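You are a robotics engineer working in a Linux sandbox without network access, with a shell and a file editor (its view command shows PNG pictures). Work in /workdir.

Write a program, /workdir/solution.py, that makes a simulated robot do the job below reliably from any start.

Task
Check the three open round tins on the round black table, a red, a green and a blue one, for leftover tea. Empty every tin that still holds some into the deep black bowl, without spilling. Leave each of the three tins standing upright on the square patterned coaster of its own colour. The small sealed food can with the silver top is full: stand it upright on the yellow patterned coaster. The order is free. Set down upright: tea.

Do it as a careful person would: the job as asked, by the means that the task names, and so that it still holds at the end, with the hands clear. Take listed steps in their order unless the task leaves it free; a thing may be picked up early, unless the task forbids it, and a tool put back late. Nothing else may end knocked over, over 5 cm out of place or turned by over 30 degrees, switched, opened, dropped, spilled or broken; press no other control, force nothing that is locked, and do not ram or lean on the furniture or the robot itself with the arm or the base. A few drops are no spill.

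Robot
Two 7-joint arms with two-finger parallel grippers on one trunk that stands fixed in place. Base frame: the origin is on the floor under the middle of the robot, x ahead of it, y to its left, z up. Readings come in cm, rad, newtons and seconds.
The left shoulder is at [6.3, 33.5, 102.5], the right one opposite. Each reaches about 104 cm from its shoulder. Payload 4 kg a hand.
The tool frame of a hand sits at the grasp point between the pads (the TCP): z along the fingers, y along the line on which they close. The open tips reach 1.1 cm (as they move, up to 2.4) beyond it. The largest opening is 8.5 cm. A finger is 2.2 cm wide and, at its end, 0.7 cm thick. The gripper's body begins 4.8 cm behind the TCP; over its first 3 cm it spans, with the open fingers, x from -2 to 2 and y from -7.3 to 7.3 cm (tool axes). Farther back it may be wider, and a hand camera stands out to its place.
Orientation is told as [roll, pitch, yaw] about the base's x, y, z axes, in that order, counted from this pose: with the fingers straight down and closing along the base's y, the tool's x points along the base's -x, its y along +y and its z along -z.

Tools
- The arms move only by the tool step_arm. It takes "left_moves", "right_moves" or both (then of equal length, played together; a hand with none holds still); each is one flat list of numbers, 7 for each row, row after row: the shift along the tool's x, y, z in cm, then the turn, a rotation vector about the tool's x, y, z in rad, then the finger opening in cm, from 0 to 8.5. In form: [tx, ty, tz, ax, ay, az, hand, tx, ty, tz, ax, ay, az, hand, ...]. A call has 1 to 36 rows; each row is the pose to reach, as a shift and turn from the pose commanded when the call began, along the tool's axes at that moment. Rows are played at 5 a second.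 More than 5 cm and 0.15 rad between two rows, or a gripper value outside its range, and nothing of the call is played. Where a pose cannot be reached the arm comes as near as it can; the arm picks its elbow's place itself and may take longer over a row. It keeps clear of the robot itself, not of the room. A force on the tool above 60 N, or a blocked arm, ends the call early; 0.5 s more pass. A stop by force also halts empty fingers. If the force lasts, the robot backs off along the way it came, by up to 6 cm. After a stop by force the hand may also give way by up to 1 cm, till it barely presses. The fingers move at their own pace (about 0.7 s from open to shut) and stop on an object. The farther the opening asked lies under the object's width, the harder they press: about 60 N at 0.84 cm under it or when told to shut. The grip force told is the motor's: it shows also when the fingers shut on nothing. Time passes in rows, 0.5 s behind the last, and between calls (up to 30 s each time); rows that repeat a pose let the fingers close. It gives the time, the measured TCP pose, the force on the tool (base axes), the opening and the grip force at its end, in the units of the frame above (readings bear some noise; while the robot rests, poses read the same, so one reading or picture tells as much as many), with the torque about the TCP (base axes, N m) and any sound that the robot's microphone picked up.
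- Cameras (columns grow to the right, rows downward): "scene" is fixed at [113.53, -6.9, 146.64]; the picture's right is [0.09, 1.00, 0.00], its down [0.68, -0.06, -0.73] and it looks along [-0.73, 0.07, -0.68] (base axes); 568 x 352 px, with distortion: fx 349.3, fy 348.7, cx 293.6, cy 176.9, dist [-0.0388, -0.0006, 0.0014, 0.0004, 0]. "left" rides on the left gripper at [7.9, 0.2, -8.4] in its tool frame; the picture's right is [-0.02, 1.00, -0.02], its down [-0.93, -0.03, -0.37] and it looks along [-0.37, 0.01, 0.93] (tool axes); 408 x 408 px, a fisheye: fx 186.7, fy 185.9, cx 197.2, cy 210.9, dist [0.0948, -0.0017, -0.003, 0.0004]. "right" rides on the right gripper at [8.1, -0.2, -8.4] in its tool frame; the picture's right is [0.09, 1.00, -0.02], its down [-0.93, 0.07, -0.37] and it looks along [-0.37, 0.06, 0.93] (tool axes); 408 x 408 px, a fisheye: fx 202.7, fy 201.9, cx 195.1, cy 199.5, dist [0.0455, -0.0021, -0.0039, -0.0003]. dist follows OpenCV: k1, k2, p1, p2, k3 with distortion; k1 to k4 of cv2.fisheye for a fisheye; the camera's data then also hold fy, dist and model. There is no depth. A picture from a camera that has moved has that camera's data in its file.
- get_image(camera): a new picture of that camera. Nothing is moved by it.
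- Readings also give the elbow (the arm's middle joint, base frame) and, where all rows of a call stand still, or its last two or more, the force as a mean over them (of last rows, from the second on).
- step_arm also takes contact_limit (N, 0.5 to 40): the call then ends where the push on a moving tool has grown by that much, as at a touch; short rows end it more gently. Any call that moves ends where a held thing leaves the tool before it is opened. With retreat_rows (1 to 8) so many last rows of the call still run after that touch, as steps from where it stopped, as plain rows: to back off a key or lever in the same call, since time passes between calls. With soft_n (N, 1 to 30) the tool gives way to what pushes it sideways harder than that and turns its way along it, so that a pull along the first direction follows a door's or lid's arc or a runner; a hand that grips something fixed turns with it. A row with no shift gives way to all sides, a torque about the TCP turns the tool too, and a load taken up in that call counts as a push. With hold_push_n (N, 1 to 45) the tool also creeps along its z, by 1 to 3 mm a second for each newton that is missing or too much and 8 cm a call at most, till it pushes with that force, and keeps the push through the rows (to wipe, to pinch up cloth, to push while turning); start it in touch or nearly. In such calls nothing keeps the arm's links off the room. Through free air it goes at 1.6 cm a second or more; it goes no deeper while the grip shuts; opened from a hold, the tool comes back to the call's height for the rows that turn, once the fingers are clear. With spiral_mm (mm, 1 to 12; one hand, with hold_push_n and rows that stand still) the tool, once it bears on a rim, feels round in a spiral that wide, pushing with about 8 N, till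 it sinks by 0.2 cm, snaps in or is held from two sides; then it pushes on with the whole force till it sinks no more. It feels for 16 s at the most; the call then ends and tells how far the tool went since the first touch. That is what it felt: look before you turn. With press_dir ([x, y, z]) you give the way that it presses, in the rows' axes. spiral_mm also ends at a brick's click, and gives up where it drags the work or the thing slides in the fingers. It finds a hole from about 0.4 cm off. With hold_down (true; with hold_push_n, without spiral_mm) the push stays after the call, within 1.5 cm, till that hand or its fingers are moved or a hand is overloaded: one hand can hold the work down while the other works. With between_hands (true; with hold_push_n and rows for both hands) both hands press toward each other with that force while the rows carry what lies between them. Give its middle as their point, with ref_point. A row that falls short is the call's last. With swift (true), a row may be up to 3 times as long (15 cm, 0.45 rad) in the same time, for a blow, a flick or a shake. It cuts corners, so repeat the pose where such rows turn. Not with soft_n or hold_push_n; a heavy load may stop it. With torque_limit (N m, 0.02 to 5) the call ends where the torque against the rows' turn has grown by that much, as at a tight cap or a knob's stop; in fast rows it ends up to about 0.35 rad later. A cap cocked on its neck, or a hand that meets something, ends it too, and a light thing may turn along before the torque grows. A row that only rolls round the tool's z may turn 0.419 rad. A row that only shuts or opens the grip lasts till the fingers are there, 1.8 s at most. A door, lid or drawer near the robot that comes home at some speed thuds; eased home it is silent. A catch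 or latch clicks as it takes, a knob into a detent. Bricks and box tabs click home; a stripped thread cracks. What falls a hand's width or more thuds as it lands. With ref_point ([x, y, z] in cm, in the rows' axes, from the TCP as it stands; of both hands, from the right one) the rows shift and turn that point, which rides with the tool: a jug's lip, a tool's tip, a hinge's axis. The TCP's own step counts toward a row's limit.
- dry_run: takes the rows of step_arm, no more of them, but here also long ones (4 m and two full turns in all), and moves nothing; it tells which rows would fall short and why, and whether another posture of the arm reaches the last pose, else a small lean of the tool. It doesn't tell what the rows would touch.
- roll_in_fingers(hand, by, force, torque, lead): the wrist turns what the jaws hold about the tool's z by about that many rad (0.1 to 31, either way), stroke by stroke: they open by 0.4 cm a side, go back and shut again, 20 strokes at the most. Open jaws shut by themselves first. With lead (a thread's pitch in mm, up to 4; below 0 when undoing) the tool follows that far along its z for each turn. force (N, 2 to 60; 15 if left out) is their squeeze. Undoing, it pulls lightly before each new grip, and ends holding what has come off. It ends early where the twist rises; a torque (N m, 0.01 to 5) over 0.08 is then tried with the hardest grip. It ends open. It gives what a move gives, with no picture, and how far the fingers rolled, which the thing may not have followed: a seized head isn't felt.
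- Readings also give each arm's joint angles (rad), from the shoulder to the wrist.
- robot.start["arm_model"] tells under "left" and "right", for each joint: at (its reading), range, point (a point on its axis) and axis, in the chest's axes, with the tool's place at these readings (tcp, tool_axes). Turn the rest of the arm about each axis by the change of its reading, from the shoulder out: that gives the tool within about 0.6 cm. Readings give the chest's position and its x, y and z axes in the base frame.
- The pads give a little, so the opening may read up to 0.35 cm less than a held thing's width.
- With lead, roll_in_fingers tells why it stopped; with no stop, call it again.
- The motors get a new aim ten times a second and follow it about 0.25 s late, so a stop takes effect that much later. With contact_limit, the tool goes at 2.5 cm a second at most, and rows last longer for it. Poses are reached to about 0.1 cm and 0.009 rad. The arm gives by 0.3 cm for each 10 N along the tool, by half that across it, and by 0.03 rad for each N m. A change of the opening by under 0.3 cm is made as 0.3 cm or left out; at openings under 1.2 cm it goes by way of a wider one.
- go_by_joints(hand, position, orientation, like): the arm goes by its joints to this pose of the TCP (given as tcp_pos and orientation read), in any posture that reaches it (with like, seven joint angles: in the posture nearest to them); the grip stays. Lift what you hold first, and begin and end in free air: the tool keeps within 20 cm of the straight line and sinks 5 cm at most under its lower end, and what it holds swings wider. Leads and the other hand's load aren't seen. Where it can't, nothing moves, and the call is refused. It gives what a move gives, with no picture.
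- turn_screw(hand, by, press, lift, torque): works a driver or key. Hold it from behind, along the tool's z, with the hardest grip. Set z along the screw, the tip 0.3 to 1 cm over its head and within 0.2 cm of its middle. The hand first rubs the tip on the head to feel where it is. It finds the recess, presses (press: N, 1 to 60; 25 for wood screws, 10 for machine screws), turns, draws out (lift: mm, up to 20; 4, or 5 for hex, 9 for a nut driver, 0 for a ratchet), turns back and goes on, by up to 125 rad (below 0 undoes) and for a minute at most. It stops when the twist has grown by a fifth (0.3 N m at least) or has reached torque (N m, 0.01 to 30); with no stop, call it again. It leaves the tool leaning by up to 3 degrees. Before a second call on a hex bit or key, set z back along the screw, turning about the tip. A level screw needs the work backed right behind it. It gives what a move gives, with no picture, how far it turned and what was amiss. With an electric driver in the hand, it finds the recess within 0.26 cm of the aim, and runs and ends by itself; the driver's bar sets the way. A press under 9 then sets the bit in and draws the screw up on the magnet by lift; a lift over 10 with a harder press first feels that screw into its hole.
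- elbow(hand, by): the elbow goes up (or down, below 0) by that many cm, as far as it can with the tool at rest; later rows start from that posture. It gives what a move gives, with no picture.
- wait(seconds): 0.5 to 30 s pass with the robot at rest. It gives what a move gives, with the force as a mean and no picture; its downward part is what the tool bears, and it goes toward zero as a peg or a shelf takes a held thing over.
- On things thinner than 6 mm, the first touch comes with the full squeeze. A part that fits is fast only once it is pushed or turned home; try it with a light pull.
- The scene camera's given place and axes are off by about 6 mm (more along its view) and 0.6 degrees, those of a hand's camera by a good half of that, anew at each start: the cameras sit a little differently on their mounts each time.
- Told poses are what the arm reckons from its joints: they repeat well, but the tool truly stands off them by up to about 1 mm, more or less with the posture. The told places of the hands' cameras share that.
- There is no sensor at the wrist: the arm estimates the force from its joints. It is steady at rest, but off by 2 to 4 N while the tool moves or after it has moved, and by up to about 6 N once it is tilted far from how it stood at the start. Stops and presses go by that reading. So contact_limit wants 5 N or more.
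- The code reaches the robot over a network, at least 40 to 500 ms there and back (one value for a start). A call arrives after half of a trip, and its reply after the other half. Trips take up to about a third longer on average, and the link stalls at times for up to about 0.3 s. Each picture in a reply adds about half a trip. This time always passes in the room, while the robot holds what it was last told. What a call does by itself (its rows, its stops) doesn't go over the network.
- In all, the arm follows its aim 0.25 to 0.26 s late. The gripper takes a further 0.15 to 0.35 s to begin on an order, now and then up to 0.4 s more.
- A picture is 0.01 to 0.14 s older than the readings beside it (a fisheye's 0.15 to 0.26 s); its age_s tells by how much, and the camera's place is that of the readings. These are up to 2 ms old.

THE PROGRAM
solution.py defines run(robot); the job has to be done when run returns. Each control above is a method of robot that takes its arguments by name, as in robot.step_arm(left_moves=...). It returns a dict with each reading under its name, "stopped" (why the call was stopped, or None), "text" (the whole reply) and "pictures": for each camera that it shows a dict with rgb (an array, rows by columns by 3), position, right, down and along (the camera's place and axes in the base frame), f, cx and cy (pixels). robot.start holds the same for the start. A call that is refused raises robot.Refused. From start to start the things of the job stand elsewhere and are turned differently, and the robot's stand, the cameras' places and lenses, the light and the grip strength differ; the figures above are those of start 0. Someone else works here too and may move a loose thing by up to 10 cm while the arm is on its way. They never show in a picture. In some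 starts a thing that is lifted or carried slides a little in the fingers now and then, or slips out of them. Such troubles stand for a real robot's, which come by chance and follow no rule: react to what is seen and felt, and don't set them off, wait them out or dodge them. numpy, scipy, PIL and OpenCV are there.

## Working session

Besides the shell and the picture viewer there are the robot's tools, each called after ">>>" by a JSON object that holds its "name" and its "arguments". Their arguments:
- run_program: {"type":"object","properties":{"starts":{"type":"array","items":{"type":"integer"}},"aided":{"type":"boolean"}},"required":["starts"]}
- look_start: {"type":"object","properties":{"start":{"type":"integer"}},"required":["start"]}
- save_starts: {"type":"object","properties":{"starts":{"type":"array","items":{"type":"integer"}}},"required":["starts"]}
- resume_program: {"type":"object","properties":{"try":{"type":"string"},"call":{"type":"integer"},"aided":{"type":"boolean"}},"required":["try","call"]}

Start 0 reads:
time_s: 0.0
left_tcp_pos: [35.76, 11.75, 115.72]
left_orientation: [0.0, 0.0, -0.003]
left_force: [0.0, 0.0, 0.0]
left_torque: [0.0, 0.0, 0.0]
left_opening: 8.53
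left_grasp_force: 0.1
left_joint angles: [0.562, 0.126, -0.066, 1.367, 0.009, 1.648, 2.519]
left_elbow: [10.8, 30.7, 144.19]
right_tcp_pos: [41.03, -20.74, 116.52]
right_orientation: [0.0, 0.0, -0.002]
right_force: [0.0, 0.0, 0.0]
right_torque: [0.0, 0.0, 0.0]
right_opening: 8.53
right_grasp_force: 0.1
right_joint angles: [-0.375, 0.241, -0.951, 1.304, 0.197, 1.695, 2.604]
right_elbow: [14.58, -37.2, 143.51]
chest position: [0.02, 0.02, 102.48]
chest axes: [[1.0, -0.0004, 0.0], [0.0004, 1.0, 0.0], [0.0, 0.0, 1.0]]
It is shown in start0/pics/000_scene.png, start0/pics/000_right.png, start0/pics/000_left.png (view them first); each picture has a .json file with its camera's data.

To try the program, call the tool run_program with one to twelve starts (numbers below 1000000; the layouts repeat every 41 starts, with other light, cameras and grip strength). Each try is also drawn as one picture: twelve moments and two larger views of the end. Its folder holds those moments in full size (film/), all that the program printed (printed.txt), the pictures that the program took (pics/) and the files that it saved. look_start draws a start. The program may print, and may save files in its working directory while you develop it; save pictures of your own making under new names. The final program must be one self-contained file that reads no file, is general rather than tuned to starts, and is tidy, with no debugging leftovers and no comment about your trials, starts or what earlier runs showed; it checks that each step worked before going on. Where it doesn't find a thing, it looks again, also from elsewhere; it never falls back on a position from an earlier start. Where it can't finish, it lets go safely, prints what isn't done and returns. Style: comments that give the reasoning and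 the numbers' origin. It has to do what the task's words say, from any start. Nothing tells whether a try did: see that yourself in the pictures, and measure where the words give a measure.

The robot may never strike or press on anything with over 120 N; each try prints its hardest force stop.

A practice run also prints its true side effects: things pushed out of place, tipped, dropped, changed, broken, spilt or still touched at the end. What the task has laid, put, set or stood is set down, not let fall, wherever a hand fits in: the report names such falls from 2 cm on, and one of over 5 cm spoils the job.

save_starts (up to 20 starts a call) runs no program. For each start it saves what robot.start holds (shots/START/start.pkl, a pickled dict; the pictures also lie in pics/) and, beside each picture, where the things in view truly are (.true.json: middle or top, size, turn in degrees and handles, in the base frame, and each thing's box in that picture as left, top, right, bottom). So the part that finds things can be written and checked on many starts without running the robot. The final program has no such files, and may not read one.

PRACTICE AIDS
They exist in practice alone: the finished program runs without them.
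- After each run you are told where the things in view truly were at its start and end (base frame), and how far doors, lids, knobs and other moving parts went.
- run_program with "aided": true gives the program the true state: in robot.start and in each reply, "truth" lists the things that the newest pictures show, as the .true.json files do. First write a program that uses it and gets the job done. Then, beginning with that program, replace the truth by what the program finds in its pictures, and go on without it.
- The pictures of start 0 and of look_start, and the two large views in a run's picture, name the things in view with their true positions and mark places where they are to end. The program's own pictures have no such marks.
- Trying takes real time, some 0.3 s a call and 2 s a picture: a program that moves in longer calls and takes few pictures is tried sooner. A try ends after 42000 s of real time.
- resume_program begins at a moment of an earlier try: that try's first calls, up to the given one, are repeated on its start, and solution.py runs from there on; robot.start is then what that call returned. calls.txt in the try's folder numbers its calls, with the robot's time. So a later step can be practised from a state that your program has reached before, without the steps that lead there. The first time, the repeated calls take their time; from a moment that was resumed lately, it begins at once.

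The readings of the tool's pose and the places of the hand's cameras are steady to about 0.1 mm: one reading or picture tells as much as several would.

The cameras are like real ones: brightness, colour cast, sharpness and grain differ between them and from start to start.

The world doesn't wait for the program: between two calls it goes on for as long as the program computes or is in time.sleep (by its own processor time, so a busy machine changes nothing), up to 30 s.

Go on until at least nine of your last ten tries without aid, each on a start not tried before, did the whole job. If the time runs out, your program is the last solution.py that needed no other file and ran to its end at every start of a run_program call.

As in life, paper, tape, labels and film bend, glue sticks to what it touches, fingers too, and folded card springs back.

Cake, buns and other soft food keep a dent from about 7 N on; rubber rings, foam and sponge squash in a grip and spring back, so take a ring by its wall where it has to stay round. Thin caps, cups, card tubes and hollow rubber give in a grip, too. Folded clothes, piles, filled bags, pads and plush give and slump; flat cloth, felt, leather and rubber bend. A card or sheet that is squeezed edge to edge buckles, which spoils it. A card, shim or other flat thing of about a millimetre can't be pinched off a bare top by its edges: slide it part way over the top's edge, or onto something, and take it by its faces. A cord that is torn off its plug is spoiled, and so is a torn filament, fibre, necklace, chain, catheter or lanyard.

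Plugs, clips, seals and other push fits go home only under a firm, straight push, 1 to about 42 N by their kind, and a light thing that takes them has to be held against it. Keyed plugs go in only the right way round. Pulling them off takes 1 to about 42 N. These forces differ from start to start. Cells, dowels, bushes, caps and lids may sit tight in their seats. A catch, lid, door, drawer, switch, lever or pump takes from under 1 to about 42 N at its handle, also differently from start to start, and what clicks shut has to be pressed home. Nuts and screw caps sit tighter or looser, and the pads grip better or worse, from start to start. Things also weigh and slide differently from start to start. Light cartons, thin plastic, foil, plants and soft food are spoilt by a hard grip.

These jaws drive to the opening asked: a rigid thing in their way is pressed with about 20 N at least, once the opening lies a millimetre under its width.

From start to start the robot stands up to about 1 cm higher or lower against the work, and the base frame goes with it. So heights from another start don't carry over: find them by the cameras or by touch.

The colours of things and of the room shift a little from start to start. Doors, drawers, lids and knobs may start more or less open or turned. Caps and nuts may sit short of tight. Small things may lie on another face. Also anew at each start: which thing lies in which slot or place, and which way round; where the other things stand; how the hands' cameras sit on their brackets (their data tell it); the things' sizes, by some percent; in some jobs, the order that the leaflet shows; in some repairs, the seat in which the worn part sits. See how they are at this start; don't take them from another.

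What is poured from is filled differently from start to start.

```bash
cd /workdir; ls -laR . | head -50; cat start0/pics/*.json; nproc; free -g; python3 -c "import cv2, scipy, numpy; print(cv2.__version__, scipy.__version__, numpy.__version__)"
```

```text
.:
total 16
drwxr-xr-x  4 agent agent 4096 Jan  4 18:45 .
drwxr-xr-x 22 root  root  4096 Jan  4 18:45 ..
drwxr-xr-x  2 agent agent 4096 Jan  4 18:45 pics
drwxr-xr-x  3 agent agent 4096 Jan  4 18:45 start0

./pics:
total 8
drwxr-xr-x 2 agent agent 4096 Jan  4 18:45 .
drwxr-xr-x 4 agent agent 4096 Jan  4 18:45 ..

./start0:
total 12
drwxr-xr-x 3 agent agent 4096 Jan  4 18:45 .
drwxr-xr-x 4 agent agent 4096 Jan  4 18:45 ..
drwxr-xr-x 2 agent agent 4096 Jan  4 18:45 pics

./start0/pics:
total 740
drwxr-xr-x 2 agent agent   4096 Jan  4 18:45 .
drwxr-xr-x 3 agent agent   4096 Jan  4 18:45 ..
-rw-r--r-- 1 agent agent    271 Jan  1  1970 000_left.json
-rw-r--r-- 1 agent agent 233948 Jan  1  1970 000_left.png
-rw-r--r-- 1 agent agent    275 Jan  1  1970 000_right.json
-rw-r--r-- 1 agent agent 232891 Jan  1  1970 000_right.png
-rw-r--r-- 1 agent agent    271 Jan  1  1970 000_scene.json
-rw-r--r-- 1 agent agent 264198 Jan  1  1970 000_scene.png
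{"position": [27.8, 12.03, 124.16], "right": [0.0259, 0.9996, 0.0169], "down": [0.9296, -0.0303, 0.3674], "along": [0.3677, 0.0062, -0.9299], "f": 186.7, "cx": 197.2, "cy": 210.9, "fy": 185.9, "dist": [0.0948, -0.0017, -0.003, 0.0004], "model": "fisheye", "age_s": 0.181}{"position": [32.93, -20.92, 124.93], "right": [-0.0875, 0.9959, 0.0261], "down": [0.9267, 0.0718, 0.3691], "along": [0.3656, 0.0565, -0.9291], "f": 202.7, "cx": 195.1, "cy": 199.5, "fy": 201.9, "dist": [0.0455, -0.0021, -0.0039, -0.0003], "model": "fisheye", "age_s": 0.234}{"position": [113.53, -6.9, 146.64], "right": [0.0949, 0.9955, 0.0], "down": [0.68, -0.0648, -0.7304], "along": [-0.7271, 0.0693, -0.6831], "f": 349.3, "cx": 293.6, "cy": 176.9, "fy": 348.7, "dist": [-0.0388, -0.0006, 0.0014, 0.0004, 0], "model": "radial", "age_s": 0.11}2
               total        used        free      shared  buff/cache   available
Mem:               3           0           3           0           0           3
Swap:              0           0           0
4.12.0 1.16.1 2.3.5
```

View /workdir/start0/pics/000_scene.png

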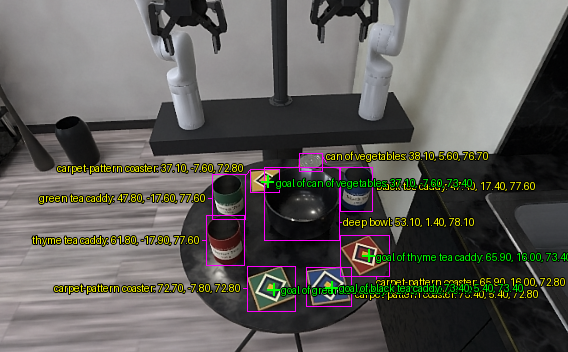

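View /workdir/start0/pics/000_right.png

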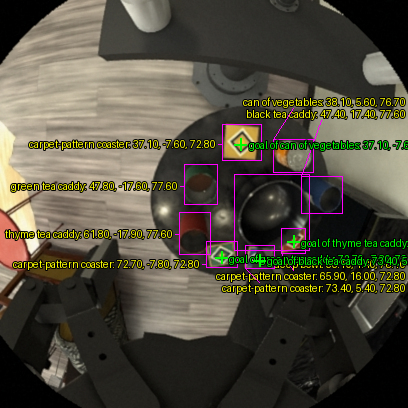

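View /workdir/start0/pics/000_left.png

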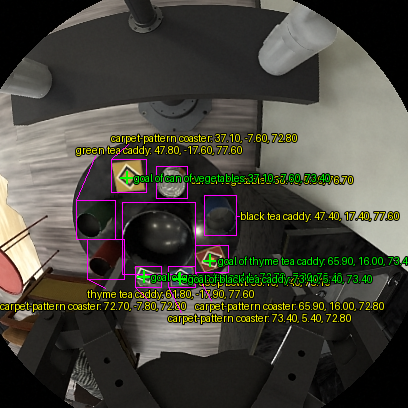

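>>> {"name": "save_starts", "arguments": {"starts": [0,1,2,3,4,5,6,7,8,9,10,11,12,13,14,15,16,17,18,19]}}

```text
shots/0: start.pkl, pics/000_scene.true.json, pics/000_right.true.json, pics/000_left.true.json
shots/1: start.pkl, pics/000_scene.true.json, pics/000_right.true.json, pics/000_left.true.json
shots/2: start.pkl, pics/000_scene.true.json, pics/000_right.true.json, pics/000_left.true.json
shots/3: start.pkl, pics/000_scene.true.json, pics/000_right.true.json, pics/000_left.true.json
shots/4: start.pkl, pics/000_scene.true.json, pics/000_right.true.json, pics/000_left.true.json
shots/5: start.pkl, pics/000_scene.true.json, pics/000_right.true.json, pics/000_left.true.json
shots/6: start.pkl, pics/000_scene.true.json, pics/000_right.true.json, pics/000_left.true.json
shots/7: start.pkl, pics/000_scene.true.json, pics/000_right.true.json, pics/000_left.true.json
shots/8: start.pkl, pics/000_scene.true.json, pics/000_right.true.json, pics/000_left.true.json
shots/9: start.pkl, pics/000_scene.true.json, pics/000_right.true.json, pics/000_left.true.json
shots/10: start.pkl, pics/000_scene.true.json, pics/000_right.true.json, pics/000_left.true.json
shots/11: start.pkl, pics/000_scene.true.json, pics/000_right.true.json, pics/000_left.true.json
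shots/12: start.pkl, pics/000_scene.true.json, pics/000_right.true.json, pics/000_left.true.json
shots/13: start.pkl, pics/000_scene.true.json, pics/000_right.true.json, pics/000_left.true.json
shots/14: start.pkl, pics/000_scene.true.json, pics/000_right.true.json, pics/000_left.true.json
shots/15: start.pkl, pics/000_scene.true.json, pics/000_right.true.json, pics/000_left.true.json
shots/16: start.pkl, pics/000_scene.true.json, pics/000_right.true.json, pics/000_left.true.json
shots/17: start.pkl, pics/000_scene.true.json, pics/000_right.true.json, pics/000_left.true.json
shots/18: start.pkl, pics/000_scene.true.json, pics/000_right.true.json, pics/000_left.true.json
shots/19: start.pkl, pics/000_scene.true.json, pics/000_right.true.json, pics/000_left.true.json
```

```bash
cd /workdir; ls -R shots/0; cat shots/0/pics/000_scene.true.json; python3 -c "
import pickle
d=pickle.load(open('shots/0/start.pkl','rb'))
for k,v in d.items():
    if k!='pictures': print(k,repr(v))
for k,v in d['pictures'].items():
    print(k,{a:(b if a!='rgb' else (b.shape,b.dtype)) for a,b in v.items()})
"
```

```text
shots/0:
pics
start.pkl

shots/0/pics:
000_left.json
000_left.png
000_left.true.json
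000_right.json
000_right.png
000_right.true.json
000_scene.json
000_scene.png
000_scene.true.json
{"time_s": 0.0, "things": [{"name": "thyme tea caddy", "centre": [61.8, -17.9, 77.6], "size": [7.6, 7.6, 10.0], "yaw": 89.0, "tilt": 0, "foot_top_z": [72.6, 82.6], "box": [206, 215, 244, 265]}, {"name": "deep bowl", "centre": [53.1, 1.4, 78.1], "size": [19.0, 18.5, 11.0], "yaw": -137.0, "tilt": 0, "foot_top_z": [72.6, 83.6], "box": [264, 167, 339, 240]}, {"name": "carpet-pattern coaster", "centre": [65.9, 16.0, 72.8], "size": [8.8, 8.8, 0.5], "yaw": 111.0, "tilt": 0, "foot_top_z": [72.6, 73.1], "box": [340, 235, 389, 276]}, {"name": "green tea caddy", "centre": [47.8, -17.6, 77.6], "size": [7.6, 7.6, 10.0], "yaw": 89.0, "tilt": 0, "foot_top_z": [72.6, 82.6], "box": [212, 174, 245, 219]}, {"name": "carpet-pattern coaster", "centre": [72.7, -7.8, 72.8], "size": [8.8, 8.8, 0.5], "yaw": 107.0, "tilt": 0, "foot_top_z": [72.6, 73.1], "box": [247, 266, 295, 311]}, {"name": "black tea caddy", "centre": [47.4, 17.4, 77.6], "size": [7.6, 7.6, 10.0], "yaw": 89.0, "tilt": 0, "foot_top_z": [72.6, 82.6], "box": [340, 167, 372, 211]}, {"name": "carpet-pattern coaster", "centre": [73.4, 5.4, 72.8], "size": [8.8, 8.8, 0.5], "yaw": 92.0, "tilt": 0, "foot_top_z": [72.6, 73.1], "box": [306, 267, 351, 306]}, {"name": "can of vegetables", "centre": [38.1, 5.6, 76.7], "size": [6.8, 6.8, 8.2], "yaw": 42.0, "tilt": 0, "foot_top_z": [72.6, 80.8], "box": [299, 153, 322, 171]}, {"name": "carpet-pattern coaster", "centre": [37.1, -7.6, 72.8], "size": [8.8, 8.8, 0.5], "yaw": 92.0, "tilt": 0, "foot_top_z": [72.6, 73.1], "box": [250, 169, 279, 192]}]}stopped None
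text 'time_s: 0.0\nleft_tcp_pos: [35.76, 11.75, 115.72]\nleft_orientation: [0.0, 0.0, -0.003]\nleft_force: [0.0, 0.0, 0.0]\nleft_torque: [0.0, 0.0, 0.0]\nleft_opening: 8.53\nleft_grasp_force: 0.1\nleft_joint angles: [0.562, 0.126, -0.066, 1.367, 0.009, 1.648, 2.519]\nleft_elbow: [10.8, 30.7, 144.19]\nright_tcp_pos: [41.03, -20.74, 116.52]\nright_orientation: [0.0, 0.0, -0.002]\nright_force: [0.0, 0.0, 0.0]\nright_torque: [0.0, 0.0, 0.0]\nright_opening: 8.53\nright_grasp_force: 0.1\nright_joint angles: [-0.375, 0.241, -0.951, 1.304, 0.197, 1.695, 2.604]\nright_elbow: [14.58, -37.2, 143.51]\nchest position: [0.02, 0.02, 102.48]\nchest axes: [[1.0, -0.0004, 0.0], [0.0004, 1.0, 0.0], [0.0, 0.0, 1.0]]'
time_s 0.0
left_tcp_pos [35.76, 11.75, 115.72]
left_orientation [0.0, 0.0, -0.003]
left_force [0.0, 0.0, 0.0]
left_torque [0.0, 0.0, 0.0]
left_opening 8.53
left_grasp_force 0.1
left_joint angles [0.562, 0.126, -0.066, 1.367, 0.009, 1.648, 2.519]
left_elbow [10.8, 30.7, 144.19]
right_tcp_pos [41.03, -20.74, 116.52]
right_orientation [0.0, 0.0, -0.002]
right_force [0.0, 0.0, 0.0]
right_torque [0.0, 0.0, 0.0]
right_opening 8.53
right_grasp_force 0.1
right_joint angles [-0.375, 0.241, -0.951, 1.304, 0.197, 1.695, 2.604]
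right_elbow [14.58, -37.2, 143.51]
chest position [0.02, 0.02, 102.48]
chest axes [[1.0, -0.0004, 0.0], [0.0004, 1.0, 0.0], [0.0, 0.0, 1.0]]
arm_model {'left': {'at': [0.5613, 0.12636, -0.06615, 1.36694, 0.00908, 1.64846, 2.51799], 'range': [[-3.05433, 3.05433], [-2.19911, 2.19911], [-3.05433, 3.05433], [0.03491, 2.53073], [-3.05433, 3.05433], [-2.04204, 2.04204], [-3.05433, 3.05433]], 'point': [[6.0, 33.0, -12.84], [6.29, 33.46, 0.0], [8.87, 32.58, 20.87], [10.74, 30.66, 41.75], [27.2, 17.96, 43.37], [35.75, 11.75, 44.19], [35.74, 11.75, 27.45]], 'axis': [[0.0, 0.0, -1.0], [0.5323, 0.8465, 0.0], [0.1067, -0.0671, 0.992], [0.5867, 0.8097, -0.0083], [0.8077, -0.5844, 0.0777], [0.5862, 0.8102, 0.0007], [0.0005, 0.0005, -1.0]], 'slides': [False, False, False, False, False, False, False], 'tcp': [35.75, 11.76, 13.24], 'tool_axes': [[-1.0, 0.0028, -0.0005], [0.0028, 1.0, 0.0005], [0.0005, 0.0005, -1.0]]}, 'right': {'at': [-0.37559, 0.24086, -0.95051, 1.30359, 0.19722, 1.69402, 2.60403], 'range': [[-3.05433, 3.05433], [-2.19911, 2.19911], [-3.05433, 3.05433], [0.03491, 2.53073], [-3.05433, 3.05433], [-2.04204, 2.04204], [-3.05433, 3.05433]], 'point': [[6.0, -33.0, -12.84], [5.8, -33.5, 0.0], [10.24, -35.93, 20.43], [14.57, -37.24, 40.99], [32.02, -26.14, 43.67], [41.04, -20.75, 44.97], [41.04, -20.74, 28.22]], 'axis': [[0.0, 0.0, 1.0], [0.3668, 0.9303, 0.0], [-0.2219, 0.0875, -0.9711], [-0.522, 0.8306, 0.1941], [-0.8529, -0.5074, -0.1228], [-0.5112, 0.8595, -0.0004], [-0.0002, 0.0004, 1.0]], 'slides': [False, False, False, False, False, False, False], 'tcp': [41.04, -20.75, 14.02], 'tool_axes': [[-1.0, 0.0009, -0.0002], [0.0009, 1.0, -0.0004], [0.0002, -0.0004, -1.0]]}}
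scene {'position': array([113.53,  -6.9 , 146.64]), 'right': array([0.0949, 0.9955, 0.    ]), 'down': array([ 0.68  , -0.0648, -0.7304]), 'along': array([-0.7271,  0.0693, -0.6831]), 'f': 349.3, 'cx': 293.6, 'cy': 176.9, 'fy': 348.7, 'dist': array([-0.0388, -0.0006,  0.0014,  0.0004,  0.    ]), 'model': 'radial', 'age_s': 0.11, 'rgb': ((352, 568, 3), dtype('uint8'))}
right {'position': array([ 32.93, -20.92, 124.93]), 'right': array([-0.0875,  0.9959,  0.0261]), 'down': array([0.9267, 0.0718, 0.3691]), 'along': array([ 0.3656,  0.0565, -0.9291]), 'f': 202.7, 'cx': 195.1, 'cy': 199.5, 'fy': 201.9, 'dist': array([ 0.0455, -0.0021, -0.0039, -0.0003]), 'model': 'fisheye', 'age_s': 0.234, 'rgb': ((408, 408, 3), dtype('uint8'))}
left {'position': array([ 27.8 ,  12.03, 124.16]), 'right': array([0.0259, 0.9996, 0.0169]), 'down': array([ 0.9296, -0.0303,  0.3674]), 'along': array([ 0.3677,  0.0062, -0.9299]), 'f': 186.7, 'cx': 197.2, 'cy': 210.9, 'fy': 185.9, 'dist': array([ 0.0948, -0.0017, -0.003 ,  0.0004]), 'model': 'fisheye', 'age_s': 0.181, 'rgb': ((408, 408, 3), dtype('uint8'))}
```

```bash
cd /workdir; mkdir -p dev view; cat > dev/mont.py <<'E'
import sys,pickle,numpy as np,cv2
def load(s): return pickle.load(open(f'/workdir/shots/{s}/start.pkl','rb'))
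if __name__=='__main__':
    cam=sys.argv[1]; ss=[int(a) for a in sys.argv[2:]]
    ims=[]
    for s in ss:
        im=load(s)['pictures'][cam]['rgb'][:,:,::-1].copy()
        cv2.putText(im,str(s),(5,20),0,0.7,(0,255,255),2)
        ims.append(im)
    n=3
    while len(ims)%n: ims.append(ims[0]*0)
    cv2.imwrite('/workdir/view/m.png',np.vstack([np.hstack(ims[i:i+n]) for i in range(0,len(ims),n)]))
E
python3 dev/mont.py scene 0 1 2 3 4 5 6 7 8 9 10 11
python3 - <<'E'
import json,pickle
for s in range(20):
    t=json.load(open(f'/workdir/shots/{s}/pics/000_scene.true.json'))['things']
    d=pickle.load(open(f'/workdir/shots/{s}/start.pkl','rb'))
    print(s,d['left_tcp_pos'],d['right_tcp_pos'],d['pictures']['scene']['position'],d['pictures']['scene']['f'], d['pictures']['scene']['rgb'].shape,d['pictures']['left']['rgb'].shape,d['pictures']['left']['f'],d['pictures']['right']['f'])
    if s<8:
      for o in t: print('   ',o['name'][:10],o['centre'],o['size'],o['yaw'],o['foot_top_z'])
E
```

```text
0 [35.76, 11.75, 115.72] [41.03, -20.74, 116.52] [113.53  -6.9  146.64] 349.3 (352, 568, 3) (408, 408, 3) 186.7 202.7
    thyme tea  [61.8, -17.9, 77.6] [7.6, 7.6, 10.0] 89.0 [72.6, 82.6]
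    deep bowl [53.1, 1.4, 78.1] [19.0, 18.5, 11.0] -137.0 [72.6, 83.6]
    carpet-pat [65.9, 16.0, 72.8] [8.8, 8.8, 0.5] 111.0 [72.6, 73.1]
    green tea  [47.8, -17.6, 77.6] [7.6, 7.6, 10.0] 89.0 [72.6, 82.6]
    carpet-pat [72.7, -7.8, 72.8] [8.8, 8.8, 0.5] 107.0 [72.6, 73.1]
    black tea  [47.4, 17.4, 77.6] [7.6, 7.6, 10.0] 89.0 [72.6, 82.6]
    carpet-pat [73.4, 5.4, 72.8] [8.8, 8.8, 0.5] 92.0 [72.6, 73.1]
    can of veg [38.1, 5.6, 76.7] [6.8, 6.8, 8.2] 42.0 [72.6, 80.8]
    carpet-pat [37.1, -7.6, 72.8] [8.8, 8.8, 0.5] 92.0 [72.6, 73.1]
1 [42.45, 17.58, 112.93] [43.14, -15.87, 108.59] [ 78.09 -46.18 159.28] 366.2 (352, 568, 3) (408, 408, 3) 205.4 189.0
    thyme tea  [66.3, -19.7, 77.6] [7.6, 7.6, 10.0] 91.0 [72.6, 82.6]
    deep bowl [59.6, -2.9, 78.1] [19.0, 18.5, 11.0] -5.0 [72.6, 83.7]
    carpet-pat [40.9, -9.8, 72.9] [8.8, 8.8, 0.5] -86.0 [72.6, 73.1]
    green tea  [52.3, -19.8, 77.6] [7.6, 7.6, 10.0] 91.0 [72.6, 82.6]
    carpet-pat [77.0, -9.9, 72.9] [8.8, 8.8, 0.5] -95.0 [72.6, 73.1]
    black tea  [50.9, 15.2, 77.6] [7.6, 7.6, 10.0] 91.0 [72.6, 82.6]
    carpet-pat [76.9, 3.6, 72.9] [8.8, 8.8, 0.5] -84.0 [72.6, 73.1]
    can of veg [39.6, 4.3, 76.7] [6.8, 6.8, 8.2] -11.0 [72.6, 80.8]
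    carpet-pat [68.9, 13.9, 72.9] [8.8, 8.8, 0.5] 64.0 [72.6, 73.1]
2 [39.29, 23.86, 117.54] [34.08, -15.93, 118.16] [112.08 -29.75 144.63] 323.1 (352, 568, 3) (408, 408, 3) 190.3 208.9
    thyme tea  [66.7, -13.7, 77.8] [7.6, 7.6, 10.0] 85.0 [72.8, 82.8]
    deep bowl [62.6, 5.0, 78.3] [19.0, 18.5, 11.0] -36.0 [72.8, 83.9]
    carpet-pat [79.3, 7.9, 73.1] [8.8, 8.8, 0.5] -76.0 [72.8, 73.3]
    green tea  [52.8, -12.6, 77.8] [7.6, 7.6, 10.0] 85.0 [72.8, 82.8]
    carpet-pat [78.7, -4.2, 73.1] [8.8, 8.8, 0.5] -94.0 [72.8, 73.3]
    black tea  [54.6, 22.4, 77.8] [7.6, 7.6, 10.0] 85.0 [72.8, 82.8]
    carpet-pat [42.2, -1.8, 73.1] [8.8, 8.8, 0.5] 78.0 [72.8, 73.3]
    can of veg [43.0, 11.1, 76.9] [6.8, 6.8, 8.2] -170.0 [72.8, 81.0]
    carpet-pat [72.5, 19.5, 73.1] [8.8, 8.8, 0.5] 101.0 [72.8, 73.3]
3 [33.59, 16.94, 118.47] [35.91, -11.27, 115.91] [ 53.75 -62.43 148.33] 456.9 (352, 568, 3) (408, 408, 3) 190.4 187.2
    thyme tea  [58.2, -11.5, 78.0] [7.6, 7.6, 10.0] 93.0 [73.0, 83.0]
    deep bowl [50.8, 8.0, 78.5] [19.0, 18.5, 11.0] 157.0 [73.0, 84.0]
    carpet-pat [68.4, 11.9, 73.2] [8.8, 8.8, 0.5] -84.0 [73.0, 73.5]
    green tea  [44.2, -12.3, 78.0] [7.6, 7.6, 10.0] 93.0 [73.0, 83.0]
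    carpet-pat [59.1, 22.2, 73.2] [8.8, 8.8, 0.5] -92.0 [73.0, 73.5]
    black tea  [41.2, 22.6, 78.0] [7.6, 7.6, 10.0] 93.0 [73.0, 83.0]
    carpet-pat [68.4, -1.2, 73.2] [8.8, 8.8, 0.5] 109.0 [73.0, 73.5]
    can of veg [32.9, 10.6, 77.1] [6.8, 6.8, 8.2] -28.0 [73.0, 81.2]
    carpet-pat [32.7, -3.2, 73.2] [8.8, 8.8, 0.5] -83.0 [73.0, 73.5]
4 [39.32, 23.89, 114.92] [35.76, -11.57, 116.58] [  2.12  -1.51 149.46] 315.4 (352, 568, 3) (408, 408, 3) 208.6 207.1
    thyme tea  [64.0, -11.2, 76.6] [7.6, 7.6, 10.0] 88.0 [71.6, 81.6]
    deep bowl [55.0, 7.0, 77.1] [19.0, 18.5, 11.0] 92.0 [71.6, 82.6]
    carpet-pat [75.5, -1.2, 71.8] [8.8, 8.8, 0.5] -72.0 [71.6, 72.1]
    green tea  [50.0, -10.8, 76.6] [7.6, 7.6, 10.0] 88.0 [71.6, 81.6]
    carpet-pat [67.8, 23.1, 71.8] [8.8, 8.8, 0.5] 81.0 [71.6, 72.1]
    black tea  [50.0, 24.2, 76.6] [7.6, 7.6, 10.0] 88.0 [71.6, 81.6]
    carpet-pat [39.2, -0.3, 71.8] [8.8, 8.8, 0.5] 109.0 [71.6, 72.1]
    can of veg [38.5, 13.4, 75.7] [6.8, 6.8, 8.2] -96.0 [71.6, 79.8]
    carpet-pat [76.0, 11.3, 71.8] [8.8, 8.8, 0.5] 102.0 [71.6, 72.1]
5 [41.11, 20.71, 115.86] [35.3, -12.96, 115.23] [111.98 -33.17 135.47] 336.8 (352, 568, 3) (408, 408, 3) 186.1 184.4
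    thyme tea  [67.7, -8.1, 77.5] [7.6, 7.6, 10.0] 95.0 [72.5, 82.5]
    deep bowl [56.9, 11.3, 78.1] [19.0, 18.5, 11.0] 126.0 [72.5, 83.6]
    carpet-pat [76.4, 16.1, 72.8] [8.8, 8.8, 0.5] 108.0 [72.5, 73.0]
    green tea  [53.8, -9.4, 77.5] [7.6, 7.6, 10.0] 95.0 [72.5, 82.5]
    carpet-pat [77.4, 2.4, 72.8] [8.8, 8.8, 0.5] -95.0 [72.5, 73.0]
    black tea  [49.5, 25.3, 77.5] [7.6, 7.6, 10.0] 95.0 [72.5, 82.5]
    carpet-pat [42.0, -1.0, 72.8] [8.8, 8.8, 0.5] -112.0 [72.5, 73.0]
    can of veg [40.2, 12.1, 76.6] [6.8, 6.8, 8.2] 21.0 [72.5, 80.7]
    carpet-pat [67.7, 25.8, 72.8] [8.8, 8.8, 0.5] -106.0 [72.5, 73.0]
6 [35.23, 13.14, 120.29] [43.84, -13.9, 107.7] [ -12.44 -135.63  158.38] 470.7 (352, 568, 3) (408, 408, 3) 194.2 192.7
    thyme tea  [63.5, -15.5, 76.7] [7.6, 7.6, 10.0] 91.0 [71.7, 81.7]
    deep bowl [53.4, 4.3, 77.2] [19.0, 18.5, 11.0] 1.0 [71.7, 82.8]
    carpet-pat [74.2, -4.9, 72.0] [8.8, 8.8, 0.5] -87.0 [71.7, 72.2]
    green tea  [49.5, -15.8, 76.7] [7.6, 7.6, 10.0] 91.0 [71.7, 81.7]
    carpet-pat [74.3, 7.2, 72.0] [8.8, 8.8, 0.5] -89.0 [71.7, 72.2]
    black tea  [47.9, 19.2, 76.7] [7.6, 7.6, 10.0] 91.0 [71.7, 81.7]
    carpet-pat [65.5, 18.5, 72.0] [8.8, 8.8, 0.5] -94.0 [71.7, 72.2]
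    can of veg [37.5, 8.3, 75.8] [6.8, 6.8, 8.2] -83.0 [71.7, 79.9]
    carpet-pat [38.1, -6.1, 72.0] [8.8, 8.8, 0.5] -86.0 [71.7, 72.2]
7 [35.96, 11.12, 118.98] [40.37, -21.95, 117.62] [ 21.63 -86.37 180.11] 466.0 (352, 568, 3) (408, 408, 3) 189.9 191.4
    thyme tea  [58.5, -20.2, 77.4] [7.6, 7.6, 10.0] 89.0 [72.4, 82.4]
    deep bowl [51.4, -3.1, 77.9] [19.0, 18.5, 11.0] 110.0 [72.4, 83.5]
    carpet-pat [61.5, 13.5, 72.7] [8.8, 8.8, 0.5] -68.0 [72.4, 72.9]
    green tea  [44.5, -20.0, 77.4] [7.6, 7.6, 10.0] 89.0 [72.4, 82.4]
    carpet-pat [69.6, 2.2, 72.7] [8.8, 8.8, 0.5] -75.0 [72.4, 72.9]
    black tea  [43.9, 15.0, 77.4] [7.6, 7.6, 10.0] 89.0 [72.4, 82.4]
    carpet-pat [34.1, -10.0, 72.7] [8.8, 8.8, 0.5] -91.0 [72.4, 72.9]
    can of veg [35.0, 4.1, 76.5] [6.8, 6.8, 8.2] -52.0 [72.4, 80.6]
    carpet-pat [69.4, -10.6, 72.7] [8.8, 8.8, 0.5] -86.0 [72.4, 72.9]
8 [41.9, 18.94, 113.51] [43.07, -16.23, 109.09] [ 68.92 -98.59 155.84] 456.9 (352, 568, 3) (408, 408, 3) 186.9 188.1
9 [32.33, 19.29, 119.04] [44.38, -11.95, 108.31] [ -49.64 -224.09  205.49] 480.2 (352, 568, 3) (408, 408, 3) 182.7 183.0
10 [36.7, 8.24, 117.87] [40.86, -21.09, 112.42] [ -12.83 -137.86  173.68] 466.0 (352, 568, 3) (408, 408, 3) 190.1 187.1
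11 [43.2, 15.85, 113.38] [30.52, -58.02, 117.31] [118.99 -70.52 143.39] 428.9 (352, 568, 3) (408, 408, 3) 198.6 210.7
12 [41.38, 20.08, 115.41] [42.31, -17.93, 115.18] [ 57.62 -58.09 157.06] 466.0 (352, 568, 3) (408, 408, 3) 193.5 202.2
13 [34.37, 15.19, 116.51] [41.16, -20.52, 112.69] [102.81  -3.83 160.13] 368.4 (352, 568, 3) (408, 408, 3) 203.8 214.3
14 [33.1, 17.86, 120.0] [41.4, -19.97, 110.64] [155.37 -13.84 157.49] 451.8 (352, 568, 3) (408, 408, 3) 201.1 217.4
15 [42.31, 18.06, 115.4] [42.77, -16.82, 112.35] [ 72.84 -59.7  138.  ] 349.9 (352, 568, 3) (408, 408, 3) 209.0 200.4
16 [37.85, 26.11, 119.24] [37.49, -2.73, 111.38] [   6.69 -108.3   198.17] 461.4 (352, 568, 3) (408, 408, 3) 207.9 208.6
17 [41.35, 20.14, 112.16] [43.72, -14.47, 110.94] [112.54 -24.07 144.37] 326.0 (352, 568, 3) (408, 408, 3) 202.5 197.7
18 [41.47, 19.83, 116.47] [33.81, -16.51, 119.1] [108.73  -2.06 163.79] 329.1 (352, 568, 3) (408, 408, 3) 197.9 202.5
19 [43.27, 15.61, 110.33] [34.67, -14.52, 120.95] [ 26.19 -79.43 184.26] 461.4 (352, 568, 3) (408, 408, 3) 187.1 200.2
```

View /workdir/view/m.png

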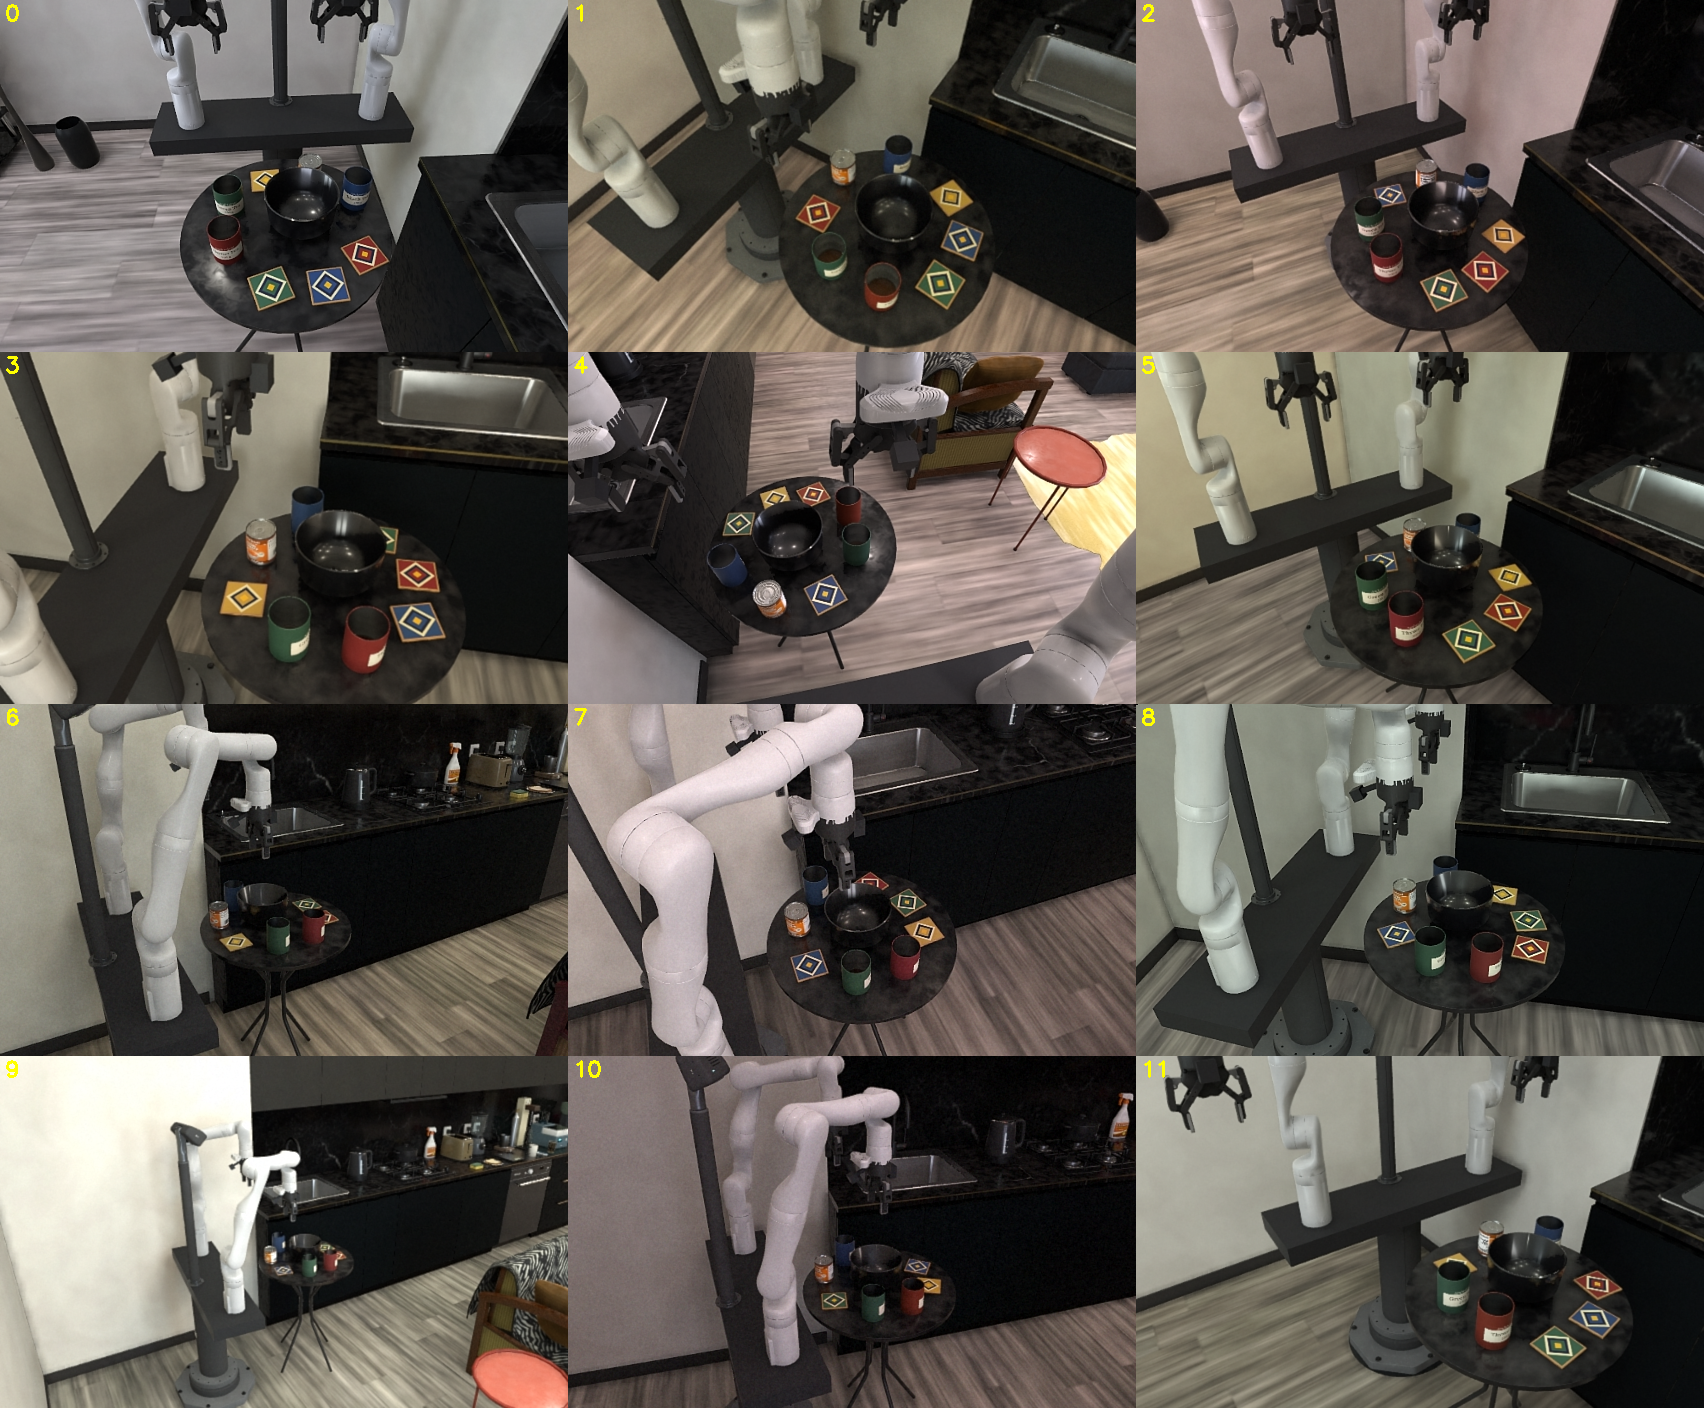

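```bash
cd /workdir; python3 dev/mont.py left 0 1 2 3 4 5 6 7 8; cp view/m.png view/m1.png; python3 dev/mont.py right 0 1 2 3 4 5 6 7 11; cp view/m.png view/m2.png;  python3 dev/mont.py scene 12 13 14 15 16 17 18 19
```

```text
(no output)
```

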